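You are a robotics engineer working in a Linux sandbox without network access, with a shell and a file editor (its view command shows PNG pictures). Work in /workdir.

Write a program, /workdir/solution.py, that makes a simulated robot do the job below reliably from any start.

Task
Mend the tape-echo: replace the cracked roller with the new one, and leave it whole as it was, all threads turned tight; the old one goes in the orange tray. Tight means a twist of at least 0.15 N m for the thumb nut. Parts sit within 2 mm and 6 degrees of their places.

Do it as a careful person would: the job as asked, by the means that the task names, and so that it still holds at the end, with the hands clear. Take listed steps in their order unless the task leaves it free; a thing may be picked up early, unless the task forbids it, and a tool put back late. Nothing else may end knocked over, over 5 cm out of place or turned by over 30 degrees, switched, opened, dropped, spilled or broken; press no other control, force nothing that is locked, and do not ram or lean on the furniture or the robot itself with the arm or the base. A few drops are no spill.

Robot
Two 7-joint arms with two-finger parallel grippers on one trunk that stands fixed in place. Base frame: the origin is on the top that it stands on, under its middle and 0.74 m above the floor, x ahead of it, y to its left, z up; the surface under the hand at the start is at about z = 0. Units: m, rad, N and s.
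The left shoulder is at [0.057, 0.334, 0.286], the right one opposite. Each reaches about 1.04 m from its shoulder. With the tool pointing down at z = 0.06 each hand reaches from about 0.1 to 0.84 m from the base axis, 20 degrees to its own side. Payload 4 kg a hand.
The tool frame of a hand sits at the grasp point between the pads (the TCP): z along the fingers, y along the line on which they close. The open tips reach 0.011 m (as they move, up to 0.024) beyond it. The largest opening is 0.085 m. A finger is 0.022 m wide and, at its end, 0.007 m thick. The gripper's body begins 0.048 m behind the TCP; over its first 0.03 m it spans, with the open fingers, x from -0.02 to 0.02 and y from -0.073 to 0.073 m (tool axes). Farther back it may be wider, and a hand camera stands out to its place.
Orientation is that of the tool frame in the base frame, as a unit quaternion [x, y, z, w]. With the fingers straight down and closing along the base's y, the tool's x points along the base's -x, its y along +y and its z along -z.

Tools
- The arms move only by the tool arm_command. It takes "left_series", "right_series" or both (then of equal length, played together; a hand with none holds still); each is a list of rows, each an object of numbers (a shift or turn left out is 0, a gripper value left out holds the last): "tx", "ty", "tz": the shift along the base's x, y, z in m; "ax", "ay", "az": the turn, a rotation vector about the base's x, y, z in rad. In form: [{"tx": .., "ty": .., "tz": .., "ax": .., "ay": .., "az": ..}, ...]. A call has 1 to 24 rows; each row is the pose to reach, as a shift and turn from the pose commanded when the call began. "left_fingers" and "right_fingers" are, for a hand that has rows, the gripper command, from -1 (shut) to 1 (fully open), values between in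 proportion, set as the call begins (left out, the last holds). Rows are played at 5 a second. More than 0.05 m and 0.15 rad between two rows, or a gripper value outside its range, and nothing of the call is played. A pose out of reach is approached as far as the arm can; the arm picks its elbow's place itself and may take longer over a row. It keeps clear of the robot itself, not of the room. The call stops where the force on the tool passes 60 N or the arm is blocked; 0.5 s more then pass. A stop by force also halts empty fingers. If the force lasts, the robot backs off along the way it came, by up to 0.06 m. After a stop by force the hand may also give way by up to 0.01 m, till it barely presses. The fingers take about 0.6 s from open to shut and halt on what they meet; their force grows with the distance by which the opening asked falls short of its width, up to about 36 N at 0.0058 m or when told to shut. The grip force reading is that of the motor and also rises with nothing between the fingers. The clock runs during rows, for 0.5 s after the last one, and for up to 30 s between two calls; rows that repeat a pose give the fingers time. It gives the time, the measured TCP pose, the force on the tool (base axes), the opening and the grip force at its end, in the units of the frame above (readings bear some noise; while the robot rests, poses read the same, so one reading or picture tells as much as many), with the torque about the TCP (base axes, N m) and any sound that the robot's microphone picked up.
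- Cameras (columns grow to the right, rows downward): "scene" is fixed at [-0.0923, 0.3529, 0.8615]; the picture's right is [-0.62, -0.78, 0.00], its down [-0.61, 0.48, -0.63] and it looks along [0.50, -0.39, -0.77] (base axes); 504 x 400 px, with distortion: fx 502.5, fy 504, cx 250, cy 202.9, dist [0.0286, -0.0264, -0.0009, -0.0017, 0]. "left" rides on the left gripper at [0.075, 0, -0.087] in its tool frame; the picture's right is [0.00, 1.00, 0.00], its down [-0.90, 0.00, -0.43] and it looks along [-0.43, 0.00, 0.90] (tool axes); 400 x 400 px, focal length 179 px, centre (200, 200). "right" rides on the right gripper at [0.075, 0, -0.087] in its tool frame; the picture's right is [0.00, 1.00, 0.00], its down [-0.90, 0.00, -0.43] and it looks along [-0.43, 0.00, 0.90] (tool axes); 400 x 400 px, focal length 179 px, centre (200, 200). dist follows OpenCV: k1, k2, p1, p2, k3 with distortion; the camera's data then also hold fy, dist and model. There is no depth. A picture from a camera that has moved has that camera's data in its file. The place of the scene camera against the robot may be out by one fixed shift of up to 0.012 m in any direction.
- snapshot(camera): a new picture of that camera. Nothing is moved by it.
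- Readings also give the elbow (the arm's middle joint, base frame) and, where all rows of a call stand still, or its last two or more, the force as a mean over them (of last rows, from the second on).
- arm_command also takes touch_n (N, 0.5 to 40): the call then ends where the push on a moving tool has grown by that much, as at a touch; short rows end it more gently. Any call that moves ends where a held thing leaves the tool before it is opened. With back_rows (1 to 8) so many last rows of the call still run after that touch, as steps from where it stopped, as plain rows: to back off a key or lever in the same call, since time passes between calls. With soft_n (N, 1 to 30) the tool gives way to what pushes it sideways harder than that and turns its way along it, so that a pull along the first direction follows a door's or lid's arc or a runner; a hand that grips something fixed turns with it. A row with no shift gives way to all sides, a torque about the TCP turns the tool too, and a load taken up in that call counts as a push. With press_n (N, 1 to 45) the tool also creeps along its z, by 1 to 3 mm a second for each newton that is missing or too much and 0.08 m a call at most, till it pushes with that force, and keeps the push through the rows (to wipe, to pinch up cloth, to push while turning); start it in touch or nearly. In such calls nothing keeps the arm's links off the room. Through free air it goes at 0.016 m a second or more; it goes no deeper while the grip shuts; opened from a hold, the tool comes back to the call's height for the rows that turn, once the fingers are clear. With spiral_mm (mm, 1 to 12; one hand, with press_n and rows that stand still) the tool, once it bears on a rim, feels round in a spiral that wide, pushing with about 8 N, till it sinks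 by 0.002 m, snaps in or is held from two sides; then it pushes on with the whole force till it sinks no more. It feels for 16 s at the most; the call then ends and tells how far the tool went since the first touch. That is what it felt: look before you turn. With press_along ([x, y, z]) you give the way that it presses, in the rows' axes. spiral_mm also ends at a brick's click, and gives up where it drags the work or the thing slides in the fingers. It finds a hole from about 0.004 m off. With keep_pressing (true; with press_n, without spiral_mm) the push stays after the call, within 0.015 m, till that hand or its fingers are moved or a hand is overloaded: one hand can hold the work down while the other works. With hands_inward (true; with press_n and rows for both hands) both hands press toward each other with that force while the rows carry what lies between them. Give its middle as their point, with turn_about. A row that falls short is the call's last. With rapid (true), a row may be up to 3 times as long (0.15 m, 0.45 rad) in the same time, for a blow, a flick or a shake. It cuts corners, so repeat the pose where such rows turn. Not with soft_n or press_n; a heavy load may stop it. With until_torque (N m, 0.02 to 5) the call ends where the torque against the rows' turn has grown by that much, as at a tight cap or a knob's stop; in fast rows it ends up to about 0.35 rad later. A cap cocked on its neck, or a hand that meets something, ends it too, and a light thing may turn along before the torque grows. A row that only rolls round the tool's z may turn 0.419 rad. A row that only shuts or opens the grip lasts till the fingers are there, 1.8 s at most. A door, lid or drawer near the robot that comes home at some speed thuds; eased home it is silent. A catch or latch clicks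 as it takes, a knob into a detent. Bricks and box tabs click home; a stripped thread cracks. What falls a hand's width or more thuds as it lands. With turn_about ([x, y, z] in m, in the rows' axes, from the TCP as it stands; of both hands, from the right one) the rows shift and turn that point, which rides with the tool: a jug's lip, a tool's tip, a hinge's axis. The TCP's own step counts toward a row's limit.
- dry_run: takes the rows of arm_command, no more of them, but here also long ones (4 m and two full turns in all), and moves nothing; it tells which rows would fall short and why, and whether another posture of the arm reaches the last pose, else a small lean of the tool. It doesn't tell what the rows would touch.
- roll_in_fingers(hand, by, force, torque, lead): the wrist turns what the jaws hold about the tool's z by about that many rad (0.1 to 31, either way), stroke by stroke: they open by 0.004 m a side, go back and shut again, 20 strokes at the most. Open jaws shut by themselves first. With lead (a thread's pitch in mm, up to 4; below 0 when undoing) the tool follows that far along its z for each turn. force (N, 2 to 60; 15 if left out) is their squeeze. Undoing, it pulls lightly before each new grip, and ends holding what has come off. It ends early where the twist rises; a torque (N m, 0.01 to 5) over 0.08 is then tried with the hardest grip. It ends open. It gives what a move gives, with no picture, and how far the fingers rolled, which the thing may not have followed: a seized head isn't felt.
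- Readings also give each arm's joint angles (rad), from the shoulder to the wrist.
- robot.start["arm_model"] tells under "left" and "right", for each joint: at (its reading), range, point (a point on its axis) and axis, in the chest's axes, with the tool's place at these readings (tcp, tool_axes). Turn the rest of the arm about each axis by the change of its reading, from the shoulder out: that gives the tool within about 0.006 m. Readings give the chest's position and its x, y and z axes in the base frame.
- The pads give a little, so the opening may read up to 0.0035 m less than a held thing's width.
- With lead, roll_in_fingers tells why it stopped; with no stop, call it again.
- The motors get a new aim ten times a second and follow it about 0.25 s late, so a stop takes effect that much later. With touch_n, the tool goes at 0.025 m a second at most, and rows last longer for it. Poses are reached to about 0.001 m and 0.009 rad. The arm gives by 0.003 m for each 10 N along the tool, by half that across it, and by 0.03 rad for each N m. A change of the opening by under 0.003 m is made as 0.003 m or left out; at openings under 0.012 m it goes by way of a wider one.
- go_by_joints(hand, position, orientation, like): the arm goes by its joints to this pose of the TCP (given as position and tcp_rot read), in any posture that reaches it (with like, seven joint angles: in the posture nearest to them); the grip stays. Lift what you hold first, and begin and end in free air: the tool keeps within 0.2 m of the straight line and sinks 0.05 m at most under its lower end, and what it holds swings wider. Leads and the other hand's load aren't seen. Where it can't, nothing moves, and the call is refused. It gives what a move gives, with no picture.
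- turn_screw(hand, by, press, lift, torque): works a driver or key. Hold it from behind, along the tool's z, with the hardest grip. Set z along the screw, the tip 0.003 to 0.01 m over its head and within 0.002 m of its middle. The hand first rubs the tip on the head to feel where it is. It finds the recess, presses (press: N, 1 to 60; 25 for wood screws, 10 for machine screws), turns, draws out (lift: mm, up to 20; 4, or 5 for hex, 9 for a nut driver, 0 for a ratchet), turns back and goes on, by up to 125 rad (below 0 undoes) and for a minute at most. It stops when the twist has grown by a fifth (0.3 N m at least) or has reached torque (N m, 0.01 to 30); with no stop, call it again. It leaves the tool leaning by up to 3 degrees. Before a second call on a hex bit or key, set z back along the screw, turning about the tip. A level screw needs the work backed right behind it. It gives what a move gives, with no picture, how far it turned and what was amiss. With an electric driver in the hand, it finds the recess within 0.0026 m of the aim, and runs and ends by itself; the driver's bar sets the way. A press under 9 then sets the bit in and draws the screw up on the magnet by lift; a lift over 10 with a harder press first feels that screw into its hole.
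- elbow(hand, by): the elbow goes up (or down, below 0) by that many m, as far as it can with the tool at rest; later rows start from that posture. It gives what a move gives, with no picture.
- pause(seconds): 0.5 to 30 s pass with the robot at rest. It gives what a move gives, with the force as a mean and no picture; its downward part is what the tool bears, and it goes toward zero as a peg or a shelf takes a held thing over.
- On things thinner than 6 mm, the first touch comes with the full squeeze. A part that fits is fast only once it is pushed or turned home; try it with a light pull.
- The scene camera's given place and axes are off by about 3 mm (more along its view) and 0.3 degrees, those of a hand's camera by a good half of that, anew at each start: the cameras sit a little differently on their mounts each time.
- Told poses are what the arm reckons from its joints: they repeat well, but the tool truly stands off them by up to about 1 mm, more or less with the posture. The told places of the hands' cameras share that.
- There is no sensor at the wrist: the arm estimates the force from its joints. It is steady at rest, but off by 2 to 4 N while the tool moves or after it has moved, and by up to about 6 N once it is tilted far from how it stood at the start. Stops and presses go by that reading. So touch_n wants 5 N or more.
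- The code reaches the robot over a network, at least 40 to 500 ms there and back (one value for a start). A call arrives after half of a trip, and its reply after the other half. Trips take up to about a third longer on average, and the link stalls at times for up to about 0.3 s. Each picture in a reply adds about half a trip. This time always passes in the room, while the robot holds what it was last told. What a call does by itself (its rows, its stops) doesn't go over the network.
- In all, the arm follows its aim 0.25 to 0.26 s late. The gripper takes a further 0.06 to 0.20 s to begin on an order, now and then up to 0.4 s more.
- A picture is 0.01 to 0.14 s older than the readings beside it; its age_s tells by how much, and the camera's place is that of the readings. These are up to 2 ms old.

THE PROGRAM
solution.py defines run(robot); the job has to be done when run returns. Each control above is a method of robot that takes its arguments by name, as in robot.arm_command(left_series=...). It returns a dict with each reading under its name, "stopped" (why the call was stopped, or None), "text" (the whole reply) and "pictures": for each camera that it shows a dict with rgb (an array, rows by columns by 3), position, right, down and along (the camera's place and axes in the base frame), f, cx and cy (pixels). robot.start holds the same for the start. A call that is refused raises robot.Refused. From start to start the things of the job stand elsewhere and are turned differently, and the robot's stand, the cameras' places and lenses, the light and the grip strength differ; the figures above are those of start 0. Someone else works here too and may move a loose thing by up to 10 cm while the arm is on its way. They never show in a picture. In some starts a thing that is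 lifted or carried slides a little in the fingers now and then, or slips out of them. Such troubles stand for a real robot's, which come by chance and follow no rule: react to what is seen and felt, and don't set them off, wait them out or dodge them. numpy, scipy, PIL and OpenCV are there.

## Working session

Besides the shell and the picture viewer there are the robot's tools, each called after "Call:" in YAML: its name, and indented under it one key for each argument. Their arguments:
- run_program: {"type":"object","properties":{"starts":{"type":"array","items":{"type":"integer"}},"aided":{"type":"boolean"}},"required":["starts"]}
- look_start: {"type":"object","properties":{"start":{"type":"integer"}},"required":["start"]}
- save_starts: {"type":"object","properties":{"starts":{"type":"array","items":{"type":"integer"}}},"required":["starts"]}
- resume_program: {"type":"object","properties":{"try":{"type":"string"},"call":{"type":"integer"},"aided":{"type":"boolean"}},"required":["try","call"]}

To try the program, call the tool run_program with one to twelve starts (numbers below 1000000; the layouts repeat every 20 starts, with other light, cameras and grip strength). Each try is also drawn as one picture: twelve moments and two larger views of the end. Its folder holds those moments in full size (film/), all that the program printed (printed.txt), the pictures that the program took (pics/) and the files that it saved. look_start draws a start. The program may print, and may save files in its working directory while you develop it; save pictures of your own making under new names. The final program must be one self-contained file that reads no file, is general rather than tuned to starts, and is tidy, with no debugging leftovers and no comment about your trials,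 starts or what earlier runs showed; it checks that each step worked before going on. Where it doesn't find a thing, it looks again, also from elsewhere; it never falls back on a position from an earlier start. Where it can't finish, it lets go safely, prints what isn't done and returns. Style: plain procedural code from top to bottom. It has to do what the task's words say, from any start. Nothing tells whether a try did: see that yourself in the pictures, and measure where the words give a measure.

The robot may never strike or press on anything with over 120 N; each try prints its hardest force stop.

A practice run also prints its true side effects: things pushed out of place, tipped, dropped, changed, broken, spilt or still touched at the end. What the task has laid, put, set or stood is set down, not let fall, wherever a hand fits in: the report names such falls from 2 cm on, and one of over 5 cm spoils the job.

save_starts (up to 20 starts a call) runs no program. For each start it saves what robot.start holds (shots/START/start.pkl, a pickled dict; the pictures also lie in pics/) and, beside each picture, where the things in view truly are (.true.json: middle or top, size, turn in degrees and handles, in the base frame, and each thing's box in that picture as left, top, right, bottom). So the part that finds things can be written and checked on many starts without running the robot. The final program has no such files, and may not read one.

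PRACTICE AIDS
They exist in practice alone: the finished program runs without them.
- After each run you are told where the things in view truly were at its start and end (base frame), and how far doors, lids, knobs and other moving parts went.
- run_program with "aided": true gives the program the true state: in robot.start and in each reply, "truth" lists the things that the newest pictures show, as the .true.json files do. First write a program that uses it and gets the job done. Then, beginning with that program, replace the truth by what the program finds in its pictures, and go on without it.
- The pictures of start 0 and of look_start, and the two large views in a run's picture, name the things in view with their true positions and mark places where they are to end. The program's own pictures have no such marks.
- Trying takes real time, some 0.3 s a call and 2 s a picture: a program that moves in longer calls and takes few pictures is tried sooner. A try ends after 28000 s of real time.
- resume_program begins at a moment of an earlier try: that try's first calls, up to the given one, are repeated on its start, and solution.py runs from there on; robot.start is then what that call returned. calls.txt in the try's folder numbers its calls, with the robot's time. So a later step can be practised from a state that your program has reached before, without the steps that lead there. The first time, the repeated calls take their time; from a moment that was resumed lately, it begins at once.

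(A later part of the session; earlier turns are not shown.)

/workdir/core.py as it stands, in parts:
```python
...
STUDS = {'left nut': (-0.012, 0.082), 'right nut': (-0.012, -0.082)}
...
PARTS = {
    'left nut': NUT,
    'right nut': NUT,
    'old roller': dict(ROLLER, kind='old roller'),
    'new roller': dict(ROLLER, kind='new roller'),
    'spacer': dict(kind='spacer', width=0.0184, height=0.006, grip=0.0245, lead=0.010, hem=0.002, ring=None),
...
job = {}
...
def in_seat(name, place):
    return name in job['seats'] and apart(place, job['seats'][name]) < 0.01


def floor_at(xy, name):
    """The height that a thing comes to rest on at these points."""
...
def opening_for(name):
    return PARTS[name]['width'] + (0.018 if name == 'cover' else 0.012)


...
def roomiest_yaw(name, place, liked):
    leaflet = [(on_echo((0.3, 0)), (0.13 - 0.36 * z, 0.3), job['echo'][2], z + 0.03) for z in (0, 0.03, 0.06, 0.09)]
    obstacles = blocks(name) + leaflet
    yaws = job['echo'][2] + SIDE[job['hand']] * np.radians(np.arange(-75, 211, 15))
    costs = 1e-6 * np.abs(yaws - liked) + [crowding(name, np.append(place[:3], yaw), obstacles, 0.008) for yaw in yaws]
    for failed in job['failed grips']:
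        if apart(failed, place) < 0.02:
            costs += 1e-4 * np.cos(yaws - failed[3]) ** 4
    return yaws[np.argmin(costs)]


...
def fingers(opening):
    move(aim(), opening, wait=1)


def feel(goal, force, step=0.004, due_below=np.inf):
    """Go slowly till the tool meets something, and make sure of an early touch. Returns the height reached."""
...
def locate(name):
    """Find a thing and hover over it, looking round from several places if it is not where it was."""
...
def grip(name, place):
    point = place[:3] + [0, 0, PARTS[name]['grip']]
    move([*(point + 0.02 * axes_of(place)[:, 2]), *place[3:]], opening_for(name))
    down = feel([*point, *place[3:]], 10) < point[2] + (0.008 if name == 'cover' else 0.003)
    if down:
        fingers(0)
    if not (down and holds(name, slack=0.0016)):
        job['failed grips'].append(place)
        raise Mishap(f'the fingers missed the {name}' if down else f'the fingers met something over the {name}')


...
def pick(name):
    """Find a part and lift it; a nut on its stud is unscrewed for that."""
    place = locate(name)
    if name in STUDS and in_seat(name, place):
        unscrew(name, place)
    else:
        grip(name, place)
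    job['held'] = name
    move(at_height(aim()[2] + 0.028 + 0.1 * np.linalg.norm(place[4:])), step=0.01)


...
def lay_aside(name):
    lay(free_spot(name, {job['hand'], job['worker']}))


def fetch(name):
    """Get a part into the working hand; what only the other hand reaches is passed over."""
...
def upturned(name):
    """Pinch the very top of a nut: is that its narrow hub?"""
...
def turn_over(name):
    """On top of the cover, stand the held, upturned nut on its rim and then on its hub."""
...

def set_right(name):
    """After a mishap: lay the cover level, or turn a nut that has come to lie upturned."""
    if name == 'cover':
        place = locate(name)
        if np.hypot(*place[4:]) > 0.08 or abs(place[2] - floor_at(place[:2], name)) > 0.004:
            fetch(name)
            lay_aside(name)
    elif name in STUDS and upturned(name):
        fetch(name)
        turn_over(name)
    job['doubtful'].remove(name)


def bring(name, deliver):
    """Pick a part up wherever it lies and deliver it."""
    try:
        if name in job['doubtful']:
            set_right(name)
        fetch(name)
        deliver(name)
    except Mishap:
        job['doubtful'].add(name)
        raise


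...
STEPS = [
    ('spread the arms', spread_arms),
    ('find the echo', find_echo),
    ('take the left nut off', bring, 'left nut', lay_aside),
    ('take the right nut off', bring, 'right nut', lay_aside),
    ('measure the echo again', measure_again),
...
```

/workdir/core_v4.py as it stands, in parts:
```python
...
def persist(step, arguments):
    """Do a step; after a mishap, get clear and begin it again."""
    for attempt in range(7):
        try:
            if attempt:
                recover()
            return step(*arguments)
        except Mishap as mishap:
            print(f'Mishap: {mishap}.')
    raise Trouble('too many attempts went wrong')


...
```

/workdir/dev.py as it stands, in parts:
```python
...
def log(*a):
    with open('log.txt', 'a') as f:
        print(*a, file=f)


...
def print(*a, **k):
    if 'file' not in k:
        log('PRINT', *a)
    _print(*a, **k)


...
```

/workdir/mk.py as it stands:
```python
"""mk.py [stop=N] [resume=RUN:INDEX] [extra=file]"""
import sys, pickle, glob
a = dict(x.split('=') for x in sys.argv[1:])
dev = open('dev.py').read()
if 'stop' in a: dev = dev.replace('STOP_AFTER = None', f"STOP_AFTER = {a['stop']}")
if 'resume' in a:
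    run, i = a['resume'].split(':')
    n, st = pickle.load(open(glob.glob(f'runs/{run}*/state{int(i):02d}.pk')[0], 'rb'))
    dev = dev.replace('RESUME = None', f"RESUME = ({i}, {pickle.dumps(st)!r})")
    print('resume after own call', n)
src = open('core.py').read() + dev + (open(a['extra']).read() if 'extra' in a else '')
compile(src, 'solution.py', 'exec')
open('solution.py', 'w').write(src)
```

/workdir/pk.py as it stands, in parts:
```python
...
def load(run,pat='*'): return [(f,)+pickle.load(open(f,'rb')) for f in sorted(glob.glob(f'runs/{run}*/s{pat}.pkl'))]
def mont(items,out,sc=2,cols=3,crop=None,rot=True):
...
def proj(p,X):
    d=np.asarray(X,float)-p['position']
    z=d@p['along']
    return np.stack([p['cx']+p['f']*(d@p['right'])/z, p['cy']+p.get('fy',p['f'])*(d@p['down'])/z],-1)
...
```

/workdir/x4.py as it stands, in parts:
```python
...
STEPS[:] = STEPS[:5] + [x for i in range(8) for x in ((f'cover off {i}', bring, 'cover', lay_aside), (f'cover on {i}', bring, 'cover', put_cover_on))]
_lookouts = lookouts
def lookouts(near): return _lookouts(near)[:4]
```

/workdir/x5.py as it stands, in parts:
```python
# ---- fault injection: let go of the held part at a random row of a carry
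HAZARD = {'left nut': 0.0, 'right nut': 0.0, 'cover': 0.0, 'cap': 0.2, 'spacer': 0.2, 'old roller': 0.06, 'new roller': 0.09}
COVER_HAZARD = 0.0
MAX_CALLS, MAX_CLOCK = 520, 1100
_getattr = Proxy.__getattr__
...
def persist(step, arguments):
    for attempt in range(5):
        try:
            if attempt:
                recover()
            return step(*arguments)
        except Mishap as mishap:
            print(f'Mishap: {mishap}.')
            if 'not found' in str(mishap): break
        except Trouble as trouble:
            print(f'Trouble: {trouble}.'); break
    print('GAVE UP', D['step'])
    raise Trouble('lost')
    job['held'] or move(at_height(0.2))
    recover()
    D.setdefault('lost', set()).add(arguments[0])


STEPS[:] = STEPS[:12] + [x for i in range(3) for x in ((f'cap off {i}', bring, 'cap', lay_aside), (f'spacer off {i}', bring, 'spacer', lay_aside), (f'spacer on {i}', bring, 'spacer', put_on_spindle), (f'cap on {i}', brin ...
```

Call:
run_program:
  starts: [40,41,42,43,44,45,46,48,51,56]
  aided: true

```text
start 40: the program crashed; ended at 691 s after 544 calls; force stops 0; side effects: none; picture: runs/020_start40/film.png
truly, at the start (base frame, m): new roller middle [0.368, 0.181, 0.015], turned -14.0 degrees; head cover middle [0.263, 0.02, 0.079], turned -90.0 degrees; thumb nut middle [0.263, 0.102, 0.105], turned -90.0 degrees; thumb nut middle [0.263, -0.062, 0.105], turned -90.0 degrees; orange tray top [0.37, -0.205, 0.013], turned -90.0 degrees; echo blend knob middle [0.334, -0.05, 0.067], turned to 0.0 degrees (shut -135.0, open 135.0); echo speed knob middle [0.334, 0.02, 0.067], turned to 0.0 degrees (shut -135.0, open 135.0); echo repeats knob middle [0.334, 0.09, 0.067], turned to 0.0 degrees (shut -135.0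, open 135.0); leaflet middle [0.554, -0.048, 0.133], turned -88.0 degrees; scrap tray middle [0.37, -0.205, 0.021], turned -90.0 degrees; tape echo middle [0.275, 0.02, 0.06], turned -90.0 degrees; green parts board middle [0.285, 0.02, 0.005], turned -90.0 degrees
truly, at the end (base frame, m): new roller middle [0.255, -0.026, 0.07], turned -90.0 degrees; brass spacer middle [0.255, -0.026, 0.079], turned -91.0 degrees; head cover middle [0.264, -0.23, 0.028], turned -90.0 degrees; spindle cap middle [0.208, -0.016, 0.064], turned -71.0 degrees; thumb nut middle [0.208, 0.1, 0.066], turned -66.0 degrees; thumb nut middle [0.207, -0.061, 0.066], turned -61.0 degrees; cracked roller middle [0.37, -0.206, 0.019], turned -64.0 degrees; orange tray top [0.37, -0.207, 0.013], turned -90.0 degrees; echo blend knob middle [0.333, -0.05, 0.067], turned to 0.0 degrees (shut -135.0, open 135.0); echo speed knob middle [0.333, 0.02, 0.067], turned to 0.0 degrees (shut -135.0, open 135.0); tape echo middle [0.274, 0.02, 0.06], turned -90.0 degrees; green parts board middle [0.285, 0.02, 0.005], turned -90.0 degrees; echo repeats knob middle [0.333, 0.09, 0.067], turned to 0.0 degrees (shut -135.0, open 135.0); scrap tray middle [0.37, -0.207, 0.021], turned -90.0 degrees; leaflet middle [0.554, -0.048, 0.133], turned -88.0 degrees
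truly, parts that move: echo blend knob turns from -135 (shut) to 135 (open) degrees: 0 at the start, 0 to 0 on the way, 0 at the end; echo speed knob turns from -135 (shut) to 135 (open) degrees: 0 at the start, 0 to 0 on the way, 0 at the end; echo repeats knob turns from -135 (shut) to 135 (open) degrees: 0 at the start, 0 to 0 on the way, 0 at the end
Mishap: the cap slipped out of the fingers.
Mishap: the old roller slipped out of the fingers.
Mishap: the spacer slipped out of the fingers.
Mishap: the fingers met something over the spacer.
Mishap: the cap slipped out of the fingers.
Mishap: the cap slipped out of the fingers.
Mishap: the spacer slipped out of the fingers.
Mishap: the spacer slipped out of the fingers.
Mishap: the cap slipped out of the fingers.
Mishap: the spacer slipped out of the fingers.
Mishap: the spacer slipped out of the fingers.
Mishap: the cap slipped out of the fingers.
Mishap: the spacer slipped out of the fingers.
budget

start 41: the program ran to its end; ended at 469 s after 276 calls; force stops 0; side effects: none; picture: runs/020_start41/film.png
truly, at the start (base frame, m): new roller middle [0.404, 0.07, 0.015], turned -63.0 degrees; head cover middle [0.263, -0.03, 0.079], turned -90.0 degrees; thumb nut middle [0.263, 0.052, 0.105], turned -90.0 degrees; thumb nut middle [0.263, -0.112, 0.105], turned -90.0 degrees; orange tray top [0.37, -0.255, 0.013], turned -90.0 degrees; echo repeats knob middle [0.334, 0.04, 0.067], turned to 0.0 degrees (shut -135.0, open 135.0); leaflet middle [0.562, -0.04, 0.133], turned -92.0 degrees; echo speed knob middle [0.334, -0.03, 0.067], turned to 0.0 degrees (shut -135.0, open 135.0); scrap tray middle [0.37, -0.255, 0.021], turned -90.0 degrees; echo blend knob middle [0.334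, -0.1, 0.067], turned to 0.0 degrees (shut -135.0, open 135.0); tape echo middle [0.275, -0.03, 0.06], turned -90.0 degrees; green parts board middle [0.285, -0.03, 0.005], turned -90.0 degrees; drum key middle [0.779, 0.299, 0.066], turned -70.0 degrees
truly, at the end (base frame, m): new roller middle [0.26, -0.074, 0.089], turned 165.0 degrees; brass spacer middle [0.21, -0.026, 0.062], turned -67.0 degrees; head cover middle [0.265, 0.22, 0.028], turned -90.0 degrees; spindle cap middle [0.208, -0.066, 0.064], turned -77.0 degrees; thumb nut middle [0.208, 0.049, 0.066], turned -85.0 degrees; thumb nut middle [0.207, -0.111, 0.066], turned -78.0 degrees; cracked roller middle [0.37, -0.254, 0.019], turned -62.0 degrees; orange tray top [0.37, -0.255, 0.013], turned -90.0 degrees; scrap tray middle [0.37, -0.255, 0.021], turned -90.0 degrees
truly, parts that move: echo repeats knob turns from -135 (shut) to 135 (open) degrees: 0 at the start, 0 to 0 on the way, 0 at the end; echo speed knob turns from -135 (shut) to 135 (open) degrees: 0 at the start, 0 to 0 on the way, -0 at the end; echo blend knob turns from -135 (shut) to 135 (open) degrees: 0 at the start, 0 to 0 on the way, 0 at the end
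Mishap: the cap slipped out of the fingers.
Mishap: the spacer slipped out of the fingers.
Mishap: the old roller slipped out of the fingers.
Mishap: the new roller slipped out of the fingers.
Mishap: the new roller is not in its seat.
Mishap: the new roller was not found.
GAVE UP put the new roller on
Stopped: lost. Not done: put the new roller on, put the spacer back, press the cap on, cap off 0, spacer off 0, spacer on 0, cap on 0, cap off 1, spacer off 1, spacer on 1, cap on 1, cap off 2, spacer off 2, spacer on 2, cap on 2.
calls 268 clock 469.2

start 42: the program ran to its end; ended at 543 s after 291 calls; force stops 0; side effects: none; picture: runs/020_start42/film.png
truly, at the start (base frame, m): new roller middle [0.397, 0.255, 0.015], turned 176.0 degrees; head cover middle [0.263, 0.12, 0.079], turned -90.0 degrees; thumb nut middle [0.263, 0.202, 0.105], turned -90.0 degrees; thumb nut middle [0.263, 0.038, 0.105], turned -90.0 degrees; orange tray top [0.37, -0.105, 0.013], turned -90.0 degrees; echo blend knob middle [0.334, 0.05, 0.067], turned to 0.0 degrees (shut -135.0, open 135.0); echo speed knob middle [0.334, 0.12, 0.067], turned to 0.0 degrees (shut -135.0, open 135.0); leaflet middle [0.547, 0.132, 0.133], turned -90.0 degrees; echo repeats knob middle [0.334, 0.19, 0.067], turned to 0.0 degrees (shut -135.0, open 135.0); tape echo middle [0.275, 0.12, 0.06], turned -90.0 degrees; scrap tray middle [0.37, -0.105, 0.021], turned -90.0 degrees; green parts board middle [0.285, 0.12, 0.005], turned -90.0 degrees; drum key middle [0.779, 0.449, 0.066], turned -70.0 degrees
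truly, at the end (base frame, m): new roller middle [0.255, 0.075, 0.07], turned 149.0 degrees; brass spacer middle [0.255, 0.074, 0.079], turned -95.0 degrees; head cover middle [0.263, -0.131, 0.028], turned -90.0 degrees; spindle cap middle [0.234, 0.09, 0.064], turned -78.0 degrees; thumb nut middle [0.204, 0.056, 0.066], turned -72.0 degrees; thumb nut middle [0.207, 0.01, 0.066], turned -65.0 degrees; cracked roller middle [0.369, -0.104, 0.019], turned -64.0 degrees; orange tray top [0.37, -0.106, 0.013], turned -90.0 degrees; echo repeats knob middle [0.333, 0.189, 0.067], turned to -0.0 degrees (shut -135.0, open 135.0)
truly, parts that move: echo blend knob turns from -135 (shut) to 135 (open) degrees: 0 at the start, 0 to 0 on the way, -0 at the end; echo speed knob turns from -135 (shut) to 135 (open) degrees: 0 at the start, 0 to 0 on the way, -0 at the end; echo repeats knob turns from -135 (shut) to 135 (open) degrees: 0 at the start, 0 to 0 on the way, -0 at the end
Mishap: the cap slipped out of the fingers.
Mishap: the spacer slipped out of the fingers.
Mishap: the spacer slipped out of the fingers.
Mishap: the cap slipped out of the fingers.
Mishap: the fingers met something over the cap.
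Mishap: the fingers met something over the cap.
Mishap: the fingers met something over the cap.
Mishap: the fingers met something over the cap.
GAVE UP press the cap on
Stopped: lost. Not done: press the cap on, cap off 0, spacer off 0, spacer on 0, cap on 0, cap off 1, spacer off 1, spacer on 1, cap on 1, cap off 2, spacer off 2, spacer on 2, cap on 2.
calls 283 clock 542.9

start 43: the program crashed; ended at 872 s after 540 calls; force stops 0; side effects: none; picture: runs/020_start43/film.png
truly, at the start (base frame, m): new roller middle [0.344, 0.244, 0.015], turned -5.0 degrees; head cover middle [0.263, 0.07, 0.079], turned -90.0 degrees; thumb nut middle [0.263, 0.152, 0.105], turned -90.0 degrees; thumb nut middle [0.263, -0.012, 0.105], turned -90.0 degrees; orange tray top [0.37, -0.155, 0.013], turned -90.0 degrees; echo repeats knob middle [0.334, 0.14, 0.067], turned to 0.0 degrees (shut -135.0, open 135.0); echo speed knob middle [0.334, 0.07, 0.067], turned to 0.0 degrees (shut -135.0, open 135.0); echo blend knob middle [0.334, 0.0, 0.067], turned to 0.0 degrees (shut -135.0, open 135.0); leaflet middle [0.56, 0.044, 0.133], turned -88.0 degrees; tape echo middle [0.275, 0.07, 0.06], turned -90.0 degrees; green parts board middle [0.285, 0.07, 0.005], turned -90.0 degrees; scrap tray middle [0.37, -0.155, 0.021], turned -90.0 degrees
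truly, at the end (base frame, m): new roller middle [0.256, 0.024, 0.07], turned -92.0 degrees; brass spacer middle [0.256, 0.024, 0.079], turned -119.0 degrees; head cover middle [0.266, -0.18, 0.028], turned -90.0 degrees; spindle cap middle [0.205, 0.05, 0.067], turned -134.0 degrees; thumb nut middle [0.208, 0.13, 0.066], turned -73.0 degrees; thumb nut middle [0.209, -0.01, 0.066], turned -63.0 degrees; cracked roller middle [0.37, -0.155, 0.019], turned -63.0 degrees; orange tray top [0.37, -0.155, 0.013], turned -90.0 degrees; tape echo middle [0.274, 0.07, 0.06], turned -90.0 degrees; green parts board middle [0.285, 0.07, 0.005], turned -90.0 degrees; echo speed knob middle [0.333, 0.07, 0.067], turned to -0.0 degrees (shut -135.0, open 135.0); echo blend knob middle [0.333, 0.0, 0.067], turned to -0.0 degrees (shut -135.0, open 135.0); echo repeats knob middle [0.333, 0.14, 0.067], turned to -0.0 degrees (shut -135.0, open 135.0); scrap tray middle [0.37, -0.155, 0.021], turned -90.0 degrees; leaflet middle [0.56, 0.044, 0.133], turned -88.0 degrees
truly, parts that move: echo repeats knob turns from -135 (shut) to 135 (open) degrees: 0 at the start, 0 to 0 on the way, -0 at the end; echo speed knob turns from -135 (shut) to 135 (open) degrees: 0 at the start, 0 to 0 on the way, -0 at the end; echo blend knob turns from -135 (shut) to 135 (open) degrees: 0 at the start, 0 to 0 on the way, -0 at the end
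Mishap: the cap slipped out of the fingers.
Mishap: the spacer slipped out of the fingers.
Mishap: the cap slipped out of the fingers.
Mishap: the cap slipped out of the fingers.
Mishap: the spacer slipped out of the fingers.
Mishap: the spacer slipped out of the fingers.
Mishap: the cap slipped out of the fingers.
Mishap: the cap slipped out of the fingers.
Mishap: the fingers missed the cap.
Mishap: the fingers missed the cap.
Mishap: the fingers missed the cap.
Mishap: the spacer slipped out of the fingers.
Mishap: the spacer slipped out of the fingers.
Mishap: the fingers missed the cap.
Mishap: the fingers missed the cap.
budget

start 44: the program crashed; ended at 791 s after 546 calls; force stops 0; side effects: none; picture: runs/020_start44/film.png
truly, at the start (base frame, m): new roller middle [0.462, 0.171, 0.015], turned 36.0 degrees; head cover middle [0.313, 0.07, 0.079], turned -90.0 degrees; thumb nut middle [0.313, 0.152, 0.105], turned -90.0 degrees; thumb nut middle [0.313, -0.012, 0.105], turned -90.0 degrees; orange tray top [0.42, -0.155, 0.013], turned -90.0 degrees; echo blend knob middle [0.384, 0.0, 0.067], turned to 0.0 degrees (shut -135.0, open 135.0); scrap tray middle [0.42, -0.155, 0.021], turned -90.0 degrees; echo speed knob middle [0.384, 0.07, 0.067], turned to 0.0 degrees (shut -135.0, open 135.0); leaflet middle [0.597, 0.04, 0.133], turned -89.0 degrees; echo repeats knob middle [0.384, 0.14, 0.067], turned to 0.0 degrees (shut -135.0, open 135.0); tape echo middle [0.325, 0.07, 0.06], turned -90.0 degrees; drum key middle [0.829, 0.399, 0.066], turned -70.0 degrees; green parts board middle [0.335, 0.07, 0.005], turned -90.0 degrees; drum tension gauge middle [0.86, 0.26, 0.112], turned -90.0 degrees
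truly, at the end (base frame, m): new roller middle [0.305, 0.024, 0.07], turned 16.0 degrees; brass spacer middle [0.306, 0.024, 0.079], turned 176.0 degrees; head cover middle [0.313, -0.18, 0.028], turned -90.0 degrees; spindle cap middle [0.305, 0.024, 0.087], turned -84.0 degrees; thumb nut middle [0.258, 0.15, 0.066], turned -54.0 degrees; thumb nut middle [0.256, -0.011, 0.066], turned -60.0 degrees; cracked roller middle [0.419, -0.154, 0.019], turned -63.0 degrees; orange tray top [0.42, -0.156, 0.013], turned -90.0 degrees; echo blend knob middle [0.383, -0.001, 0.067], turned to -0.0 degrees (shut -135.0, open 135.0); tape echo middle [0.324, 0.069, 0.06], turned -90.0 degrees; green parts board middle [0.335, 0.07, 0.005], turned -90.0 degrees; echo repeats knob middle [0.383, 0.139, 0.067], turned to -0.0 degrees (shut -135.0, open 135.0); scrap tray middle [0.42, -0.156, 0.021], turned -90.0 degrees; leaflet middle [0.597, 0.04, 0.133], turned -89.0 degrees
truly, parts that move: echo blend knob turns from -135 (shut) to 135 (open) degrees: 0 at the start, 0 to 0 on the way, -0 at the end; echo speed knob turns from -135 (shut) to 135 (open) degrees: 0 at the start, 0 to 0 on the way, -0 at the end; echo repeats knob turns from -135 (shut) to 135 (open) degrees: 0 at the start, 0 to 0 on the way, -0 at the end
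Mishap: the cap slipped out of the fingers.
Mishap: the spacer slipped out of the fingers.
Mishap: the old roller slipped out of the fingers.
Mishap: the new roller slipped out of the fingers.
Mishap: the cap slipped out of the fingers.
Mishap: the cap slipped out of the fingers.
Mishap: the spacer slipped out of the fingers.
Mishap: the spacer slipped out of the fingers.
Mishap: the cap slipped out of the fingers.
Mishap: the cap slipped out of the fingers.
Mishap: the spacer slipped out of the fingers.
Mishap: the spacer slipped out of the fingers.
Mishap: the cap slipped out of the fingers.
budget

start 45: the program ran to its end; ended at 732 s after 345 calls; force stops 0; side effects: none; picture: runs/020_start45/film.png
truly, at the start (base frame, m): new roller middle [0.396, 0.198, 0.015], turned 121.0 degrees; head cover middle [0.263, 0.02, 0.079], turned -90.0 degrees; thumb nut middle [0.263, 0.102, 0.105], turned -90.0 degrees; thumb nut middle [0.263, -0.062, 0.105], turned -90.0 degrees; orange tray top [0.37, -0.205, 0.013], turned -90.0 degrees; echo blend knob middle [0.334, -0.05, 0.067], turned to 0.0 degrees (shut -135.0, open 135.0); echo speed knob middle [0.334, 0.02, 0.067], turned to 0.0 degrees (shut -135.0, open 135.0); echo repeats knob middle [0.334, 0.09, 0.067], turned to 0.0 degrees (shut -135.0, open 135.0); leaflet middle [0.554, 0.01, 0.133], turned -89.0 degrees; tape echo middle [0.275, 0.02, 0.06], turned -90.0 degrees; scrap tray middle [0.37, -0.205, 0.021], turned -90.0 degrees; green parts board middle [0.285, 0.02, 0.005], turned -90.0 degrees
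truly, at the end (base frame, m): new roller middle [0.256, -0.025, 0.07], turned 94.0 degrees; brass spacer middle [0.255, -0.025, 0.079], turned -94.0 degrees; head cover middle [0.266, -0.23, 0.028], turned -90.0 degrees; spindle cap middle [0.246, -0.052, 0.067], turned 152.0 degrees; thumb nut middle [0.208, 0.099, 0.066], turned -57.0 degrees; thumb nut middle [0.208, -0.06, 0.066], turned -71.0 degrees; cracked roller middle [0.369, -0.206, 0.019], turned -62.0 degrees; orange tray top [0.37, -0.205, 0.013], turned -90.0 degrees
truly, parts that move: echo blend knob turns from -135 (shut) to 135 (open) degrees: 0 at the start, 0 to 0 on the way, -0 at the end; echo speed knob turns from -135 (shut) to 135 (open) degrees: 0 at the start, 0 to 0 on the way, -0 at the end; echo repeats knob turns from -135 (shut) to 135 (open) degrees: 0 at the start, 0 to 0 on the way, -0 at the end
Mishap: the cap slipped out of the fingers.
Mishap: the spacer slipped out of the fingers.
Mishap: the new roller slipped out of the fingers.
Mishap: the spacer slipped out of the fingers.
Mishap: the cap slipped out of the fingers.
Mishap: the cap did not snap home.
Mishap: the cap did not snap home.
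Mishap: the cap did not snap home.
Mishap: the cap did not snap home.
GAVE UP press the cap on
Stopped: lost. Not done: press the cap on, cap off 0, spacer off 0, spacer on 0, cap on 0, cap off 1, spacer off 1, spacer on 1, cap on 1, cap off 2, spacer off 2, spacer on 2, cap on 2.
calls 335 clock 732.0

start 46: the program ran to its end; ended at 480 s after 300 calls; force stops 0; side effects: none; picture: runs/020_start46/film.png
truly, at the start (base frame, m): new roller middle [0.449, 0.188, 0.015], turned 109.0 degrees; head cover middle [0.313, 0.07, 0.079], turned -90.0 degrees; thumb nut middle [0.313, 0.152, 0.105], turned -90.0 degrees; thumb nut middle [0.313, -0.012, 0.105], turned -90.0 degrees; orange tray top [0.42, -0.155, 0.013], turned -90.0 degrees; echo blend knob middle [0.384, 0.0, 0.067], turned to 0.0 degrees (shut -135.0, open 135.0); echo speed knob middle [0.384, 0.07, 0.067], turned to 0.0 degrees (shut -135.0, open 135.0); echo repeats knob middle [0.384, 0.14, 0.067], turned to 0.0 degrees (shut -135.0, open 135.0); scrap tray middle [0.42, -0.155, 0.021], turned -90.0 degrees; tape echo middle [0.325, 0.07, 0.06], turned -90.0 degrees; leaflet middle [0.603, 0.031, 0.133], turned -87.0 degrees; green parts board middle [0.335, 0.07, 0.005], turned -90.0 degrees
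truly, at the end (base frame, m): new roller middle [0.305, 0.024, 0.07], turned 82.0 degrees; brass spacer middle [0.305, 0.025, 0.079], turned 176.0 degrees; head cover middle [0.314, -0.181, 0.028], turned -90.0 degrees; spindle cap middle [0.283, 0.032, 0.064], turned -144.0 degrees; thumb nut middle [0.258, 0.15, 0.066], turned -63.0 degrees; thumb nut middle [0.258, -0.01, 0.066], turned -67.0 degrees; cracked roller middle [0.421, -0.155, 0.019], turned -63.0 degrees; orange tray top [0.42, -0.156, 0.013], turned -90.0 degrees
truly, parts that move: echo blend knob turns from -135 (shut) to 135 (open) degrees: 0 at the start, 0 to 0 on the way, -0 at the end; echo speed knob turns from -135 (shut) to 135 (open) degrees: 0 at the start, 0 to 0 on the way, -0 at the end; echo repeats knob turns from -135 (shut) to 135 (open) degrees: 0 at the start, 0 to 0 on the way, -0 at the end
Mishap: the cap slipped out of the fingers.
Mishap: the spacer slipped out of the fingers.
Mishap: the fingers met something over the spacer.
Mishap: the spacer slipped out of the fingers.
Mishap: the cap slipped out of the fingers.
Mishap: the fingers met something over the cap.
Mishap: the fingers met something over the cap.
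Mishap: the fingers met something over the cap.
Mishap: the fingers met something over the cap.
GAVE UP press the cap on
Stopped: lost. Not done: press the cap on, cap off 0, spacer off 0, spacer on 0, cap on 0, cap off 1, spacer off 1, spacer on 1, cap on 1, cap off 2, spacer off 2, spacer on 2, cap on 2.
calls 292 clock 480.4

start 48: the program ran to its end; ended at 515 s after 297 calls; force stops 0; side effects: none; picture: runs/020_start48/film.png
truly, at the start (base frame, m): new roller middle [0.414, 0.06, 0.015], turned -91.0 degrees; head cover middle [0.263, -0.08, 0.079], turned -90.0 degrees; thumb nut middle [0.263, 0.002, 0.105], turned -90.0 degrees; thumb nut middle [0.263, -0.162, 0.105], turned -90.0 degrees; orange tray top [0.37, -0.305, 0.013], turned -90.0 degrees; leaflet middle [0.553, -0.104, 0.133], turned -88.0 degrees; echo repeats knob middle [0.334, -0.01, 0.067], turned to 0.0 degrees (shut -135.0, open 135.0); drum tension gauge middle [0.81, 0.11, 0.112], turned -90.0 degrees; echo speed knob middle [0.334, -0.08, 0.067], turned to 0.0 degrees (shut -135.0, open 135.0); scrap tray middle [0.37, -0.305, 0.021], turned -90.0 degrees; echo blend knob middle [0.334, -0.15, 0.067], turned to 0.0 degrees (shut -135.0, open 135.0); tape echo middle [0.275, -0.08, 0.06], turned -90.0 degrees; green parts board middle [0.285, -0.08, 0.005], turned -90.0 degrees
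truly, at the end (base frame, m): new roller middle [0.255, -0.125, 0.07], turned -120.0 degrees; brass spacer middle [0.229, -0.123, 0.068], turned -179.0 degrees; head cover middle [0.265, 0.169, 0.028], turned -90.0 degrees; spindle cap middle [0.208, -0.125, 0.064], turned -71.0 degrees; thumb nut middle [0.207, 0.0, 0.066], turned -81.0 degrees; thumb nut middle [0.157, -0.079, 0.016], turned -81.0 degrees; cracked roller middle [0.369, -0.304, 0.019], turned -63.0 degrees; orange tray top [0.37, -0.305, 0.013], turned -90.0 degrees; scrap tray middle [0.37, -0.305, 0.021], turned -90.0 degrees
truly, parts that move: echo repeats knob turns from -135 (shut) to 135 (open) degrees: 0 at the start, 0 to 0 on the way, 0 at the end; echo speed knob turns from -135 (shut) to 135 (open) degrees: 0 at the start, 0 to 0 on the way, 0 at the end; echo blend knob turns from -135 (shut) to 135 (open) degrees: 0 at the start, 0 to 0 on the way, 0 at the end
Mishap: the cap slipped out of the fingers.
Mishap: the spacer slipped out of the fingers.
Mishap: the new roller slipped out of the fingers.
Mishap: the spacer slipped out of the fingers.
Mishap: the fingers met something over the spacer.
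Mishap: the fingers missed the spacer.
Mishap: the spacer was not found.
GAVE UP put the spacer back
Stopped: lost. Not done: put the spacer back, press the cap on, cap off 0, spacer off 0, spacer on 0, cap on 0, cap off 1, spacer off 1, spacer on 1, cap on 1, cap off 2, spacer off 2, spacer on 2, cap on 2.
calls 289 clock 515.0

start 51: the program ran to its end; ended at 488 s after 252 calls; force stops 0; side effects: none; picture: runs/020_start51/film.png
truly, at the start (base frame, m): new roller middle [0.461, 0.033, 0.015], turned -145.0 degrees; head cover middle [0.313, -0.08, 0.079], turned -90.0 degrees; thumb nut middle [0.313, 0.002, 0.105], turned -90.0 degrees; thumb nut middle [0.313, -0.162, 0.105], turned -90.0 degrees; orange tray top [0.42, -0.305, 0.013], turned -90.0 degrees; echo repeats knob middle [0.384, -0.01, 0.067], turned to 0.0 degrees (shut -135.0, open 135.0); echo speed knob middle [0.384, -0.08, 0.067], turned to 0.0 degrees (shut -135.0, open 135.0); leaflet middle [0.615, -0.038, 0.133], turned -90.0 degrees; scrap tray middle [0.42, -0.305, 0.021], turned -90.0 degrees; echo blend knob middle [0.384, -0.15, 0.067], turned to 0.0 degrees (shut -135.0, open 135.0); tape echo middle [0.325, -0.08, 0.06], turned -90.0 degrees; green parts board middle [0.335, -0.08, 0.005], turned -90.0 degrees
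truly, at the end (base frame, m): new roller middle [0.305, -0.125, 0.07], turned -165.0 degrees; brass spacer middle [0.276, -0.097, 0.062], turned -160.0 degrees; head cover middle [0.315, 0.169, 0.028], turned -90.0 degrees; spindle cap middle [0.259, -0.115, 0.064], turned -62.0 degrees; thumb nut middle [0.258, 0.001, 0.066], turned -76.0 degrees; thumb nut middle [0.258, -0.16, 0.066], turned -83.0 degrees; cracked roller middle [0.421, -0.304, 0.019], turned -64.0 degrees; orange tray top [0.42, -0.305, 0.013], turned -90.0 degrees; label feeder middle [0.156, 0.59, 0.038], turned -90.0 degrees; scrap tray middle [0.42, -0.305, 0.021], turned -90.0 degrees
truly, parts that move: echo repeats knob turns from -135 (shut) to 135 (open) degrees: 0 at the start, 0 to 0 on the way, -0 at the end; echo speed knob turns from -135 (shut) to 135 (open) degrees: 0 at the start, 0 to 0 on the way, -0 at the end; echo blend knob turns from -135 (shut) to 135 (open) degrees: 0 at the start, 0 to 0 on the way, -0 at the end
Mishap: the new roller slipped out of the fingers.
Mishap: the spacer slipped out of the fingers.
Mishap: the fingers missed the spacer.
Mishap: the fingers met something over the spacer.
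Mishap: the fingers met something over the spacer.
Mishap: the fingers met something over the spacer.
GAVE UP put the spacer back
Stopped: lost. Not done: put the spacer back, press the cap on, cap off 0, spacer off 0, spacer on 0, cap on 0, cap off 1, spacer off 1, spacer on 1, cap on 1, cap off 2, spacer off 2, spacer on 2, cap on 2.
calls 248 clock 488.0

start 56: the program crashed; ended at 798 s after 544 calls; force stops 0; side effects: none; picture: runs/020_start56/film.png
truly, at the start (base frame, m): new roller middle [0.47, 0.164, 0.015], turned 60.0 degrees; head cover middle [0.313, -0.03, 0.079], turned -90.0 degrees; thumb nut middle [0.313, 0.052, 0.105], turned -90.0 degrees; thumb nut middle [0.313, -0.112, 0.105], turned -90.0 degrees; orange tray top [0.42, -0.255, 0.013], turned -90.0 degrees; echo repeats knob middle [0.384, 0.04, 0.067], turned to 0.0 degrees (shut -135.0, open 135.0); echo blend knob middle [0.384, -0.1, 0.067], turned to 0.0 degrees (shut -135.0, open 135.0); scrap tray middle [0.42, -0.255, 0.021], turned -90.0 degrees; echo speed knob middle [0.384, -0.03, 0.067], turned to 0.0 degrees (shut -135.0, open 135.0); leaflet middle [0.609, -0.044, 0.133], turned -89.0 degrees; tape echo middle [0.325, -0.03, 0.06], turned -90.0 degrees; green parts board middle [0.335, -0.03, 0.005], turned -90.0 degrees
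truly, at the end (base frame, m): new roller middle [0.306, -0.075, 0.07], turned 33.0 degrees; brass spacer middle [0.306, -0.075, 0.079], turned -139.0 degrees; head cover middle [0.315, 0.22, 0.028], turned -90.0 degrees; spindle cap middle [0.254, -0.068, 0.064], turned -73.0 degrees; thumb nut middle [0.26, 0.05, 0.066], turned -80.0 degrees; thumb nut middle [0.257, -0.111, 0.066], turned -84.0 degrees; cracked roller middle [0.425, -0.255, 0.019], turned -70.0 degrees; orange tray top [0.42, -0.255, 0.013], turned -90.0 degrees; tape echo middle [0.325, -0.03, 0.06], turned -90.0 degrees; echo blend knob middle [0.384, -0.1, 0.067], turned to 0.0 degrees (shut -135.0, open 135.0); echo speed knob middle [0.384, -0.03, 0.067], turned to 0.0 degrees (shut -135.0, open 135.0); green parts board middle [0.335, -0.03, 0.005], turned -90.0 degrees; echo repeats knob middle [0.384, 0.04, 0.067], turned to 0.0 degrees (shut -135.0, open 135.0); scrap tray middle [0.42, -0.255, 0.021], turned -90.0 degrees; leaflet middle [0.609, -0.044, 0.133], turned -89.0 degrees
truly, parts that move: echo repeats knob turns from -135 (shut) to 135 (open) degrees: 0 at the start, 0 to 0 on the way, 0 at the end; echo blend knob turns from -135 (shut) to 135 (open) degrees: 0 at the start, 0 to 0 on the way, 0 at the end; echo speed knob turns from -135 (shut) to 135 (open) degrees: 0 at the start, 0 to 0 on the way, 0 at the end
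Mishap: the cap slipped out of the fingers.
Mishap: the spacer slipped out of the fingers.
Mishap: the old roller slipped out of the fingers.
Mishap: the new roller slipped out of the fingers.
Mishap: the cap slipped out of the fingers.
Mishap: the cap slipped out of the fingers.
Mishap: the spacer slipped out of the fingers.
Mishap: the spacer slipped out of the fingers.
Mishap: the cap slipped out of the fingers.
Mishap: the spacer slipped out of the fingers.
Mishap: the fingers met something over the spacer.
Mishap: the spacer slipped out of the fingers.
Mishap: the fingers met something over the spacer.
Mishap: the cap slipped out of the fingers.
budget
```

```bash
cd /workdir; grep -h "^DROP" runs/020*/log.txt | wc -l; python3 - <<'EOF'
import glob,re
from pk import *
for s in (42,46,51,48,43,45,41):
    L=open(f'runs/020_start{s}/log.txt').read().split('\n')
    i=max(k for k,l in enumerate(L) if l.startswith('DROP'))
    print('--',s,L[i][:60],L[i+3][:90])
    for k in range(i,len(L)):
        l=L[k]
        if 'Mishap' in l and 'slipped' not in l:
            m=re.match(r'\d+ \[.*?\] \S+ . n\d+ (\[.*?\] y=\S+) .*?(g=\S+)',L[k-1]); see=[x for x in L[:k] if 'SEE' in x][-1]
            print('    ',m and m.groups(),l[14:50],re.sub(r'half=\S+','',see)[7:140])
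items=[]
for s in (42,46,51,48,43,45,41):
    a=[x for x in load(f'020_start{s}') if x[1]['position'][2]<0.24][-1]
    items.append((a[0][9:],a[1]['rgb']))
mont(items,'v/a20.png',sc=2,cols=4,crop=(110,130,290,330))
EOF
```

```text
70
-- 42 DROP cap press the cap on [0.231 0.09  0.123] echo [ 0.274      LANDED scene [('spindle cap', [-0.04, -0.03, 0.064], 0, -78.0)]
     ('[0.2331, 0.0891, 0.0874] y=-27.1', 'g=0.0279') the fingers met something over the c s044 cap  -> [0.2332, 0.0901, 0.059, 0.0] [0.66, None] err=[-0.8, 0.1] true=([0.234, 0.09, 0.064], 0) 0.1s
     ('[0.2335, 0.0902, 0.0873] y=-30.1', 'g=0.0279') the fingers met something over the c s046 cap  -> [0.2334, 0.0905, 0.059, 0.0] [0.69, None] err=[-0.6, 0.5] true=([0.234, 0.09, 0.064], 0) 0.1s
     ('[0.2338, 0.0901, 0.0875] y=-30.2', 'g=0.0269') the fingers met something over the c s048 cap  -> [0.2336, 0.0903, 0.059, 0.0] [0.68, None] err=[-0.4, 0.3] true=([0.234, 0.09, 0.064], 0) 0.1s
     ('[0.2334, 0.0897, 0.0873] y=-30.3', 'g=0.0279') the fingers met something over the c s050 cap  -> [0.2336, 0.0901, 0.059, 0.0] [0.68, None] err=[-0.4, 0.1] true=([0.234, 0.09, 0.064], 0) 0.1s
-- 46 DROP cap press the cap on [0.265 0.035 0.123] echo [ 0.324      LANDED scene [('spindle cap', [-0.041, -0.038, 0.064], 180, -144.0)]
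     ('[0.2836, 0.0324, 0.088] y=-15.1', 'g=0.0268') the fingers met something over the c s045 cap  -> [0.2838, 0.0323, 0.059, 0.0] [0.74, None] err=[0.8, 0.3] true=([0.283, 0.032, 0.064], 180) 0.1s
     ('[0.284, 0.0322, 0.0875] y=-15.1', 'g=0.0268') the fingers met something over the c s047 cap  -> [0.2838, 0.0327, 0.059, 0.0] [0.71, None] err=[0.8, 0.7] true=([0.283, 0.032, 0.064], 180) 0.1s
     ('[0.284, 0.032, 0.0877] y=-15.2', 'g=0.0272') the fingers met something over the c s049 cap  -> [0.2842, 0.0323, 0.059, 0.0] [0.73, None] err=[1.2, 0.3] true=([0.283, 0.032, 0.064], 180) 0.1s
     ('[0.284, 0.0314, 0.0881] y=-15.1', 'g=0.0268') the fingers met something over the c s051 cap  -> [0.2842, 0.0325, 0.059, 0.0] [0.71, None] err=[1.2, 0.5] true=([0.283, 0.032, 0.064], 180) 0.1s
-- 51 DROP spacer put the spacer back [ 0.296 -0.115  0.122] echo     LANDED scene [('brass spacer', [-0.045, -0.012, 0.062], 180, -160.0)]
     ('[0.2793, -0.0883, 0.0882] y=-30.0', 'g=0.0') the fingers missed the spacer. s037 spacer  -> [0.2774, -0.0911, 0.059, 0.0] [0.67] err=[-1.6, 0.9] true=([0.279, -0.092, 0.062], 180) 0.1s
     ('[0.2751, -0.0983, 0.0932] y=59.6', 'g=0.0307') the fingers met something over the s s039 spacer  -> [0.275, -0.0981, 0.059, 0.0] [0.73] err=[-1.0, -1.1] true=([0.276, -0.097, 0.062], 180) 0.0s
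     ('[0.2746, -0.0973, 0.0923] y=29.7', 'g=0.0307') the fingers met something over the s s041 spacer  -> [0.2746, -0.0979, 0.059, 0.0] [0.72] err=[-1.4, -0.9] true=([0.276, -0.097, 0.062], 180) 0.0s
     ('[0.2747, -0.098, 0.0932] y=59.8', 'g=0.0307') the fingers met something over the s s043 spacer  -> [0.275, -0.0983, 0.059, 0.0] [0.73] err=[-1.0, -1.3] true=([0.276, -0.097, 0.062], 180) 0.1s
-- 48 DROP spacer put the spacer back [ 0.234 -0.108  0.123] echo     LANDED scene [('brass spacer', [-0.04, -0.042, 0.068], 90, -140.0)]
     ('[0.236, -0.1219, 0.0991] y=-27.0', 'g=0.0307') the fingers met something over the s s040 spacer  -> [0.2359, -0.1218, 0.059, 0.0] [0.38, None] err=[1.9, 0.2] true=([0.234, -0.122, 0.068], 90) 0.1s
     ('[0.2317, -0.123, 0.0832] y=0.3', 'g=0.0056') the fingers missed the spacer. s042 spacer  -> [0.2361, -0.1214, 0.059, 0.0] [0.31, None] err=[2.1, 0.6] true=([0.234, -0.122, 0.068], 90) 0.1s
     None the spacer was not found. s057 spacer  -> None [None, None, None] err=None true=([0.229, -0.123, 0.068], 90) 1.6s
-- 43 DROP spacer spacer on 1 [0.22  0.024 0.123] echo [0.275 0.07    LANDED scene [('brass spacer', [-0.048, -0.046, 0.062], 0, -91.0)]
     ('[0.2078, 0.0523, 0.0838] y=45.0', 'g=0.0099') the fingers missed the cap. s089 cap  -> [0.2084, 0.0522, 0.059, 0.0] [None, 0.43] err=[0.4, 2.2] true=([0.208, 0.05, 0.067], 90) 0.1s
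     ('[0.2069, 0.0518, 0.0833] y=45.5', 'g=0.0099') the fingers missed the cap. s091 cap  -> [0.2074, 0.0514, 0.059, 0.0] [None, 0.44] err=[1.4, 1.4] true=([0.206, 0.05, 0.067], 90) 0.1s
-- 45 DROP cap press the cap on [ 0.209 -0.016  0.092] echo [0.275    LANDED scene [('spindle cap', [-0.067, -0.033, 0.064], 180, -110.0)]
     ('[0.2617, -0.0293, 0.1106] y=-26.6', 'g=0.0151') the cap did not snap home. s045 cap  -> [0.2088, -0.0146, 0.059, 0.0] [None, 0.75] err=[0.8, -0.6] true=([0.208, -0.014, 0.064], 180) 0.1s
     ('[0.2548, -0.0304, 0.1099] y=-26.4', 'g=0.0151') the cap did not snap home. s047 cap  -> [0.2083, -0.017, 0.059, 0.0] [None, 0.75] err=[0.3, -1.0] true=([0.208, -0.016, 0.064], 180) 0.1s
     ('[0.2623, -0.0302, 0.1104] y=-26.3', 'g=0.0151') the cap did not snap home. s049 cap  -> [0.2087, -0.0162, 0.059, 0.0] [None, 0.74] err=[0.7, -0.2] true=([0.208, -0.016, 0.064], 180) 0.1s
     ('[0.2547, -0.0315, 0.1113] y=-26.5', 'g=0.0151') the cap did not snap home. s051 cap  -> [0.2075, -0.0158, 0.059, 0.0] [None, 0.75] err=[0.5, -0.8] true=([0.207, -0.015, 0.064], 180) 0.1s
-- 41 DROP new roller put the new roller on [0.337 0.003 0.122] ec    LANDED scene [('new roller', [0.022, 0.03, 0.072], 147, -154.0)]
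     None the new roller is not in its seat. s041 new roller  -> None [None, None] err=None true=([0.26, -0.074, 0.089], 131) 0.1s
     None the new roller was not found. s054 new roller  -> None [None, None, None, None] err=None true=([0.26, -0.074, 0.089], 131) 2.4s
```

View /workdir/v/a20.png

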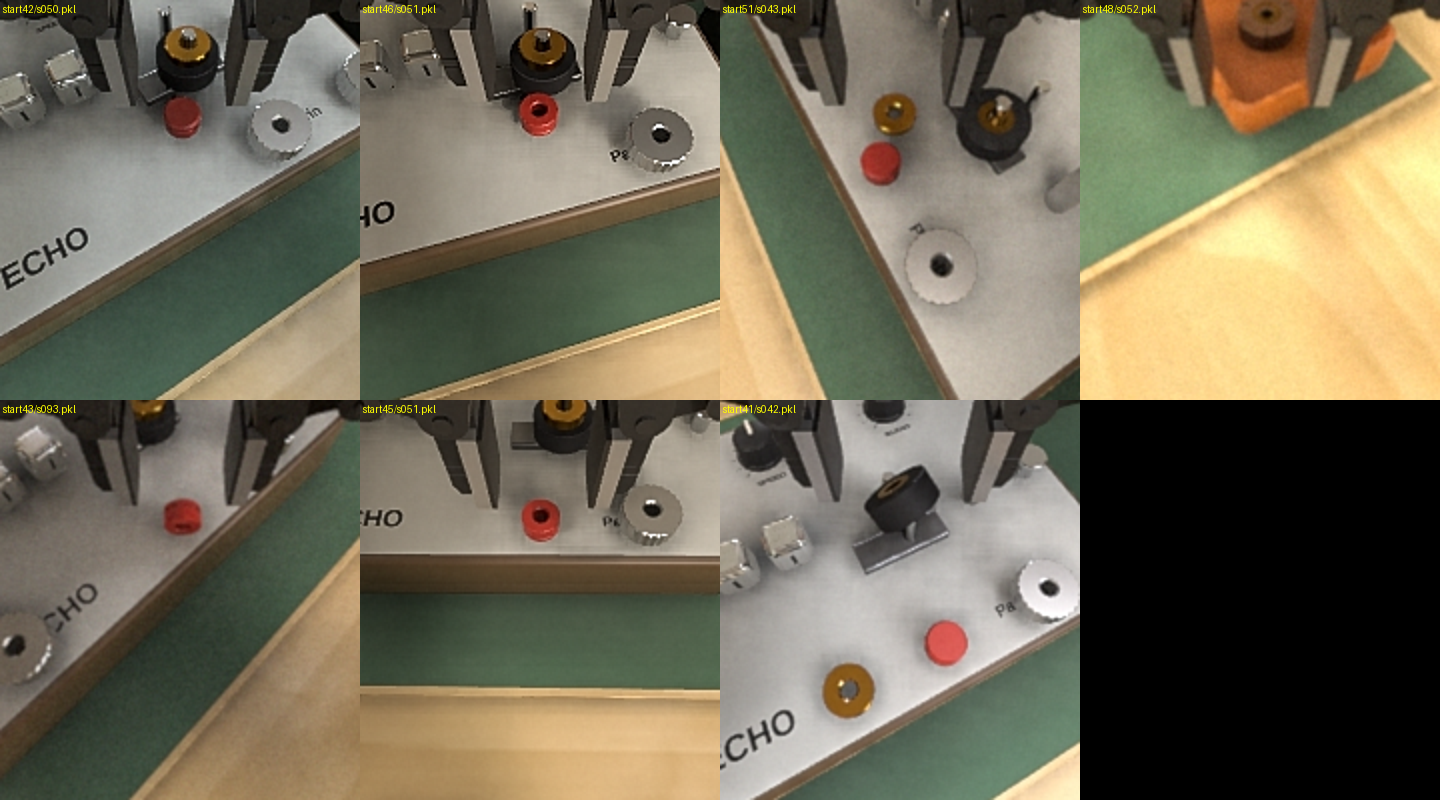

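```bash
cd /workdir; cat > ed5.py <<'EOF'
s = open('core.py').read()
def rep(a, b):
    global s
    assert s.count(a) == 1, (s.count(a), a)
    s = s.replace(a, b)
rep('''    return PARTS[name]['width'] + (0.018 if name == 'cover' else 0.012)
''', '''    """A part that has gone astray may lie close to others, so the fingers open less for it."""
    return PARTS[name]['width'] + (0.018 if name == 'cover' else 0.008 if name in job['doubtful'] else 0.012)
''')
rep("costs += 1e-4 * np.cos", "costs += 3e-4 * np.cos")
rep('''    down = feel([*point, *place[3:]], 10) < point[2] + (0.008 if name == 'cover' else 0.003)
    if down:
        fingers(0)
''', '''    leeway = np.clip(PARTS[name]['height'] - 0.004, 0.003, 0.008) if name in job['doubtful'] else 0.003
    down = feel([*point, *place[3:]], 10) < point[2] + leeway
    if down:
        fingers(0)
''')
rep('''    place = locate(name)
    if in_seat(name, place):
        return False
    feel([*place''', '''    place = locate(name)
    feel([*place''')
a = s.index('def set_right'); b = s.index('def bring')
s = s[:a] + '''def set_right(name):
    """After a mishap: lay the part level on a free spot, and turn a nut that has come to lie upturned."""
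    place = locate(name)
    if name == 'cover':
        lies_well = np.hypot(*place[4:]) < 0.08 and abs(place[2] - floor_at(place[:2], name)) < 0.004
    else:
        lies_well = in_seat(name, place)
    if not lies_well:
        fetch(name)
        lay_aside(name)
    job['doubtful'].remove(name)
    if name in STUDS and not lies_well and upturned(name):
        fetch(name)
        turn_over(name)


''' + s[b:]
open('core.py', 'w').write(s)
EOF
python3 ed5.py; python3 mk.py; python3 mock2.py 3 | tail -2; grep -n "def in_seat" -A2 core.py
```

```text
The echo is mended.
calls 316 clock 502.7999999999991
132:def in_seat(name, place):
133-    return name in job['seats'] and apart(place, job['seats'][name]) < 0.01
134-
```

```bash
cd /workdir; python3 - <<'EOF'
s=open('x5.py').read()
s=s[:s.index('\nSTEPS[:] = STEPS[:12]')]
s=s.replace("'left nut': 0.0, 'right nut': 0.0,","'left nut': 0.07, 'right nut': 0.07,").replace('COVER_HAZARD = 0.0','COVER_HAZARD = 0.03').replace('520, 1100','760, 1500').replace('range(5)','range(7)')
s+='''
_lookouts = lookouts
def lookouts(near): return _lookouts(near)[:7]
'''
open('x6.py','w').write(s)
EOF
python3 mk.py extra=x6.py
```

```text
(no output)
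```

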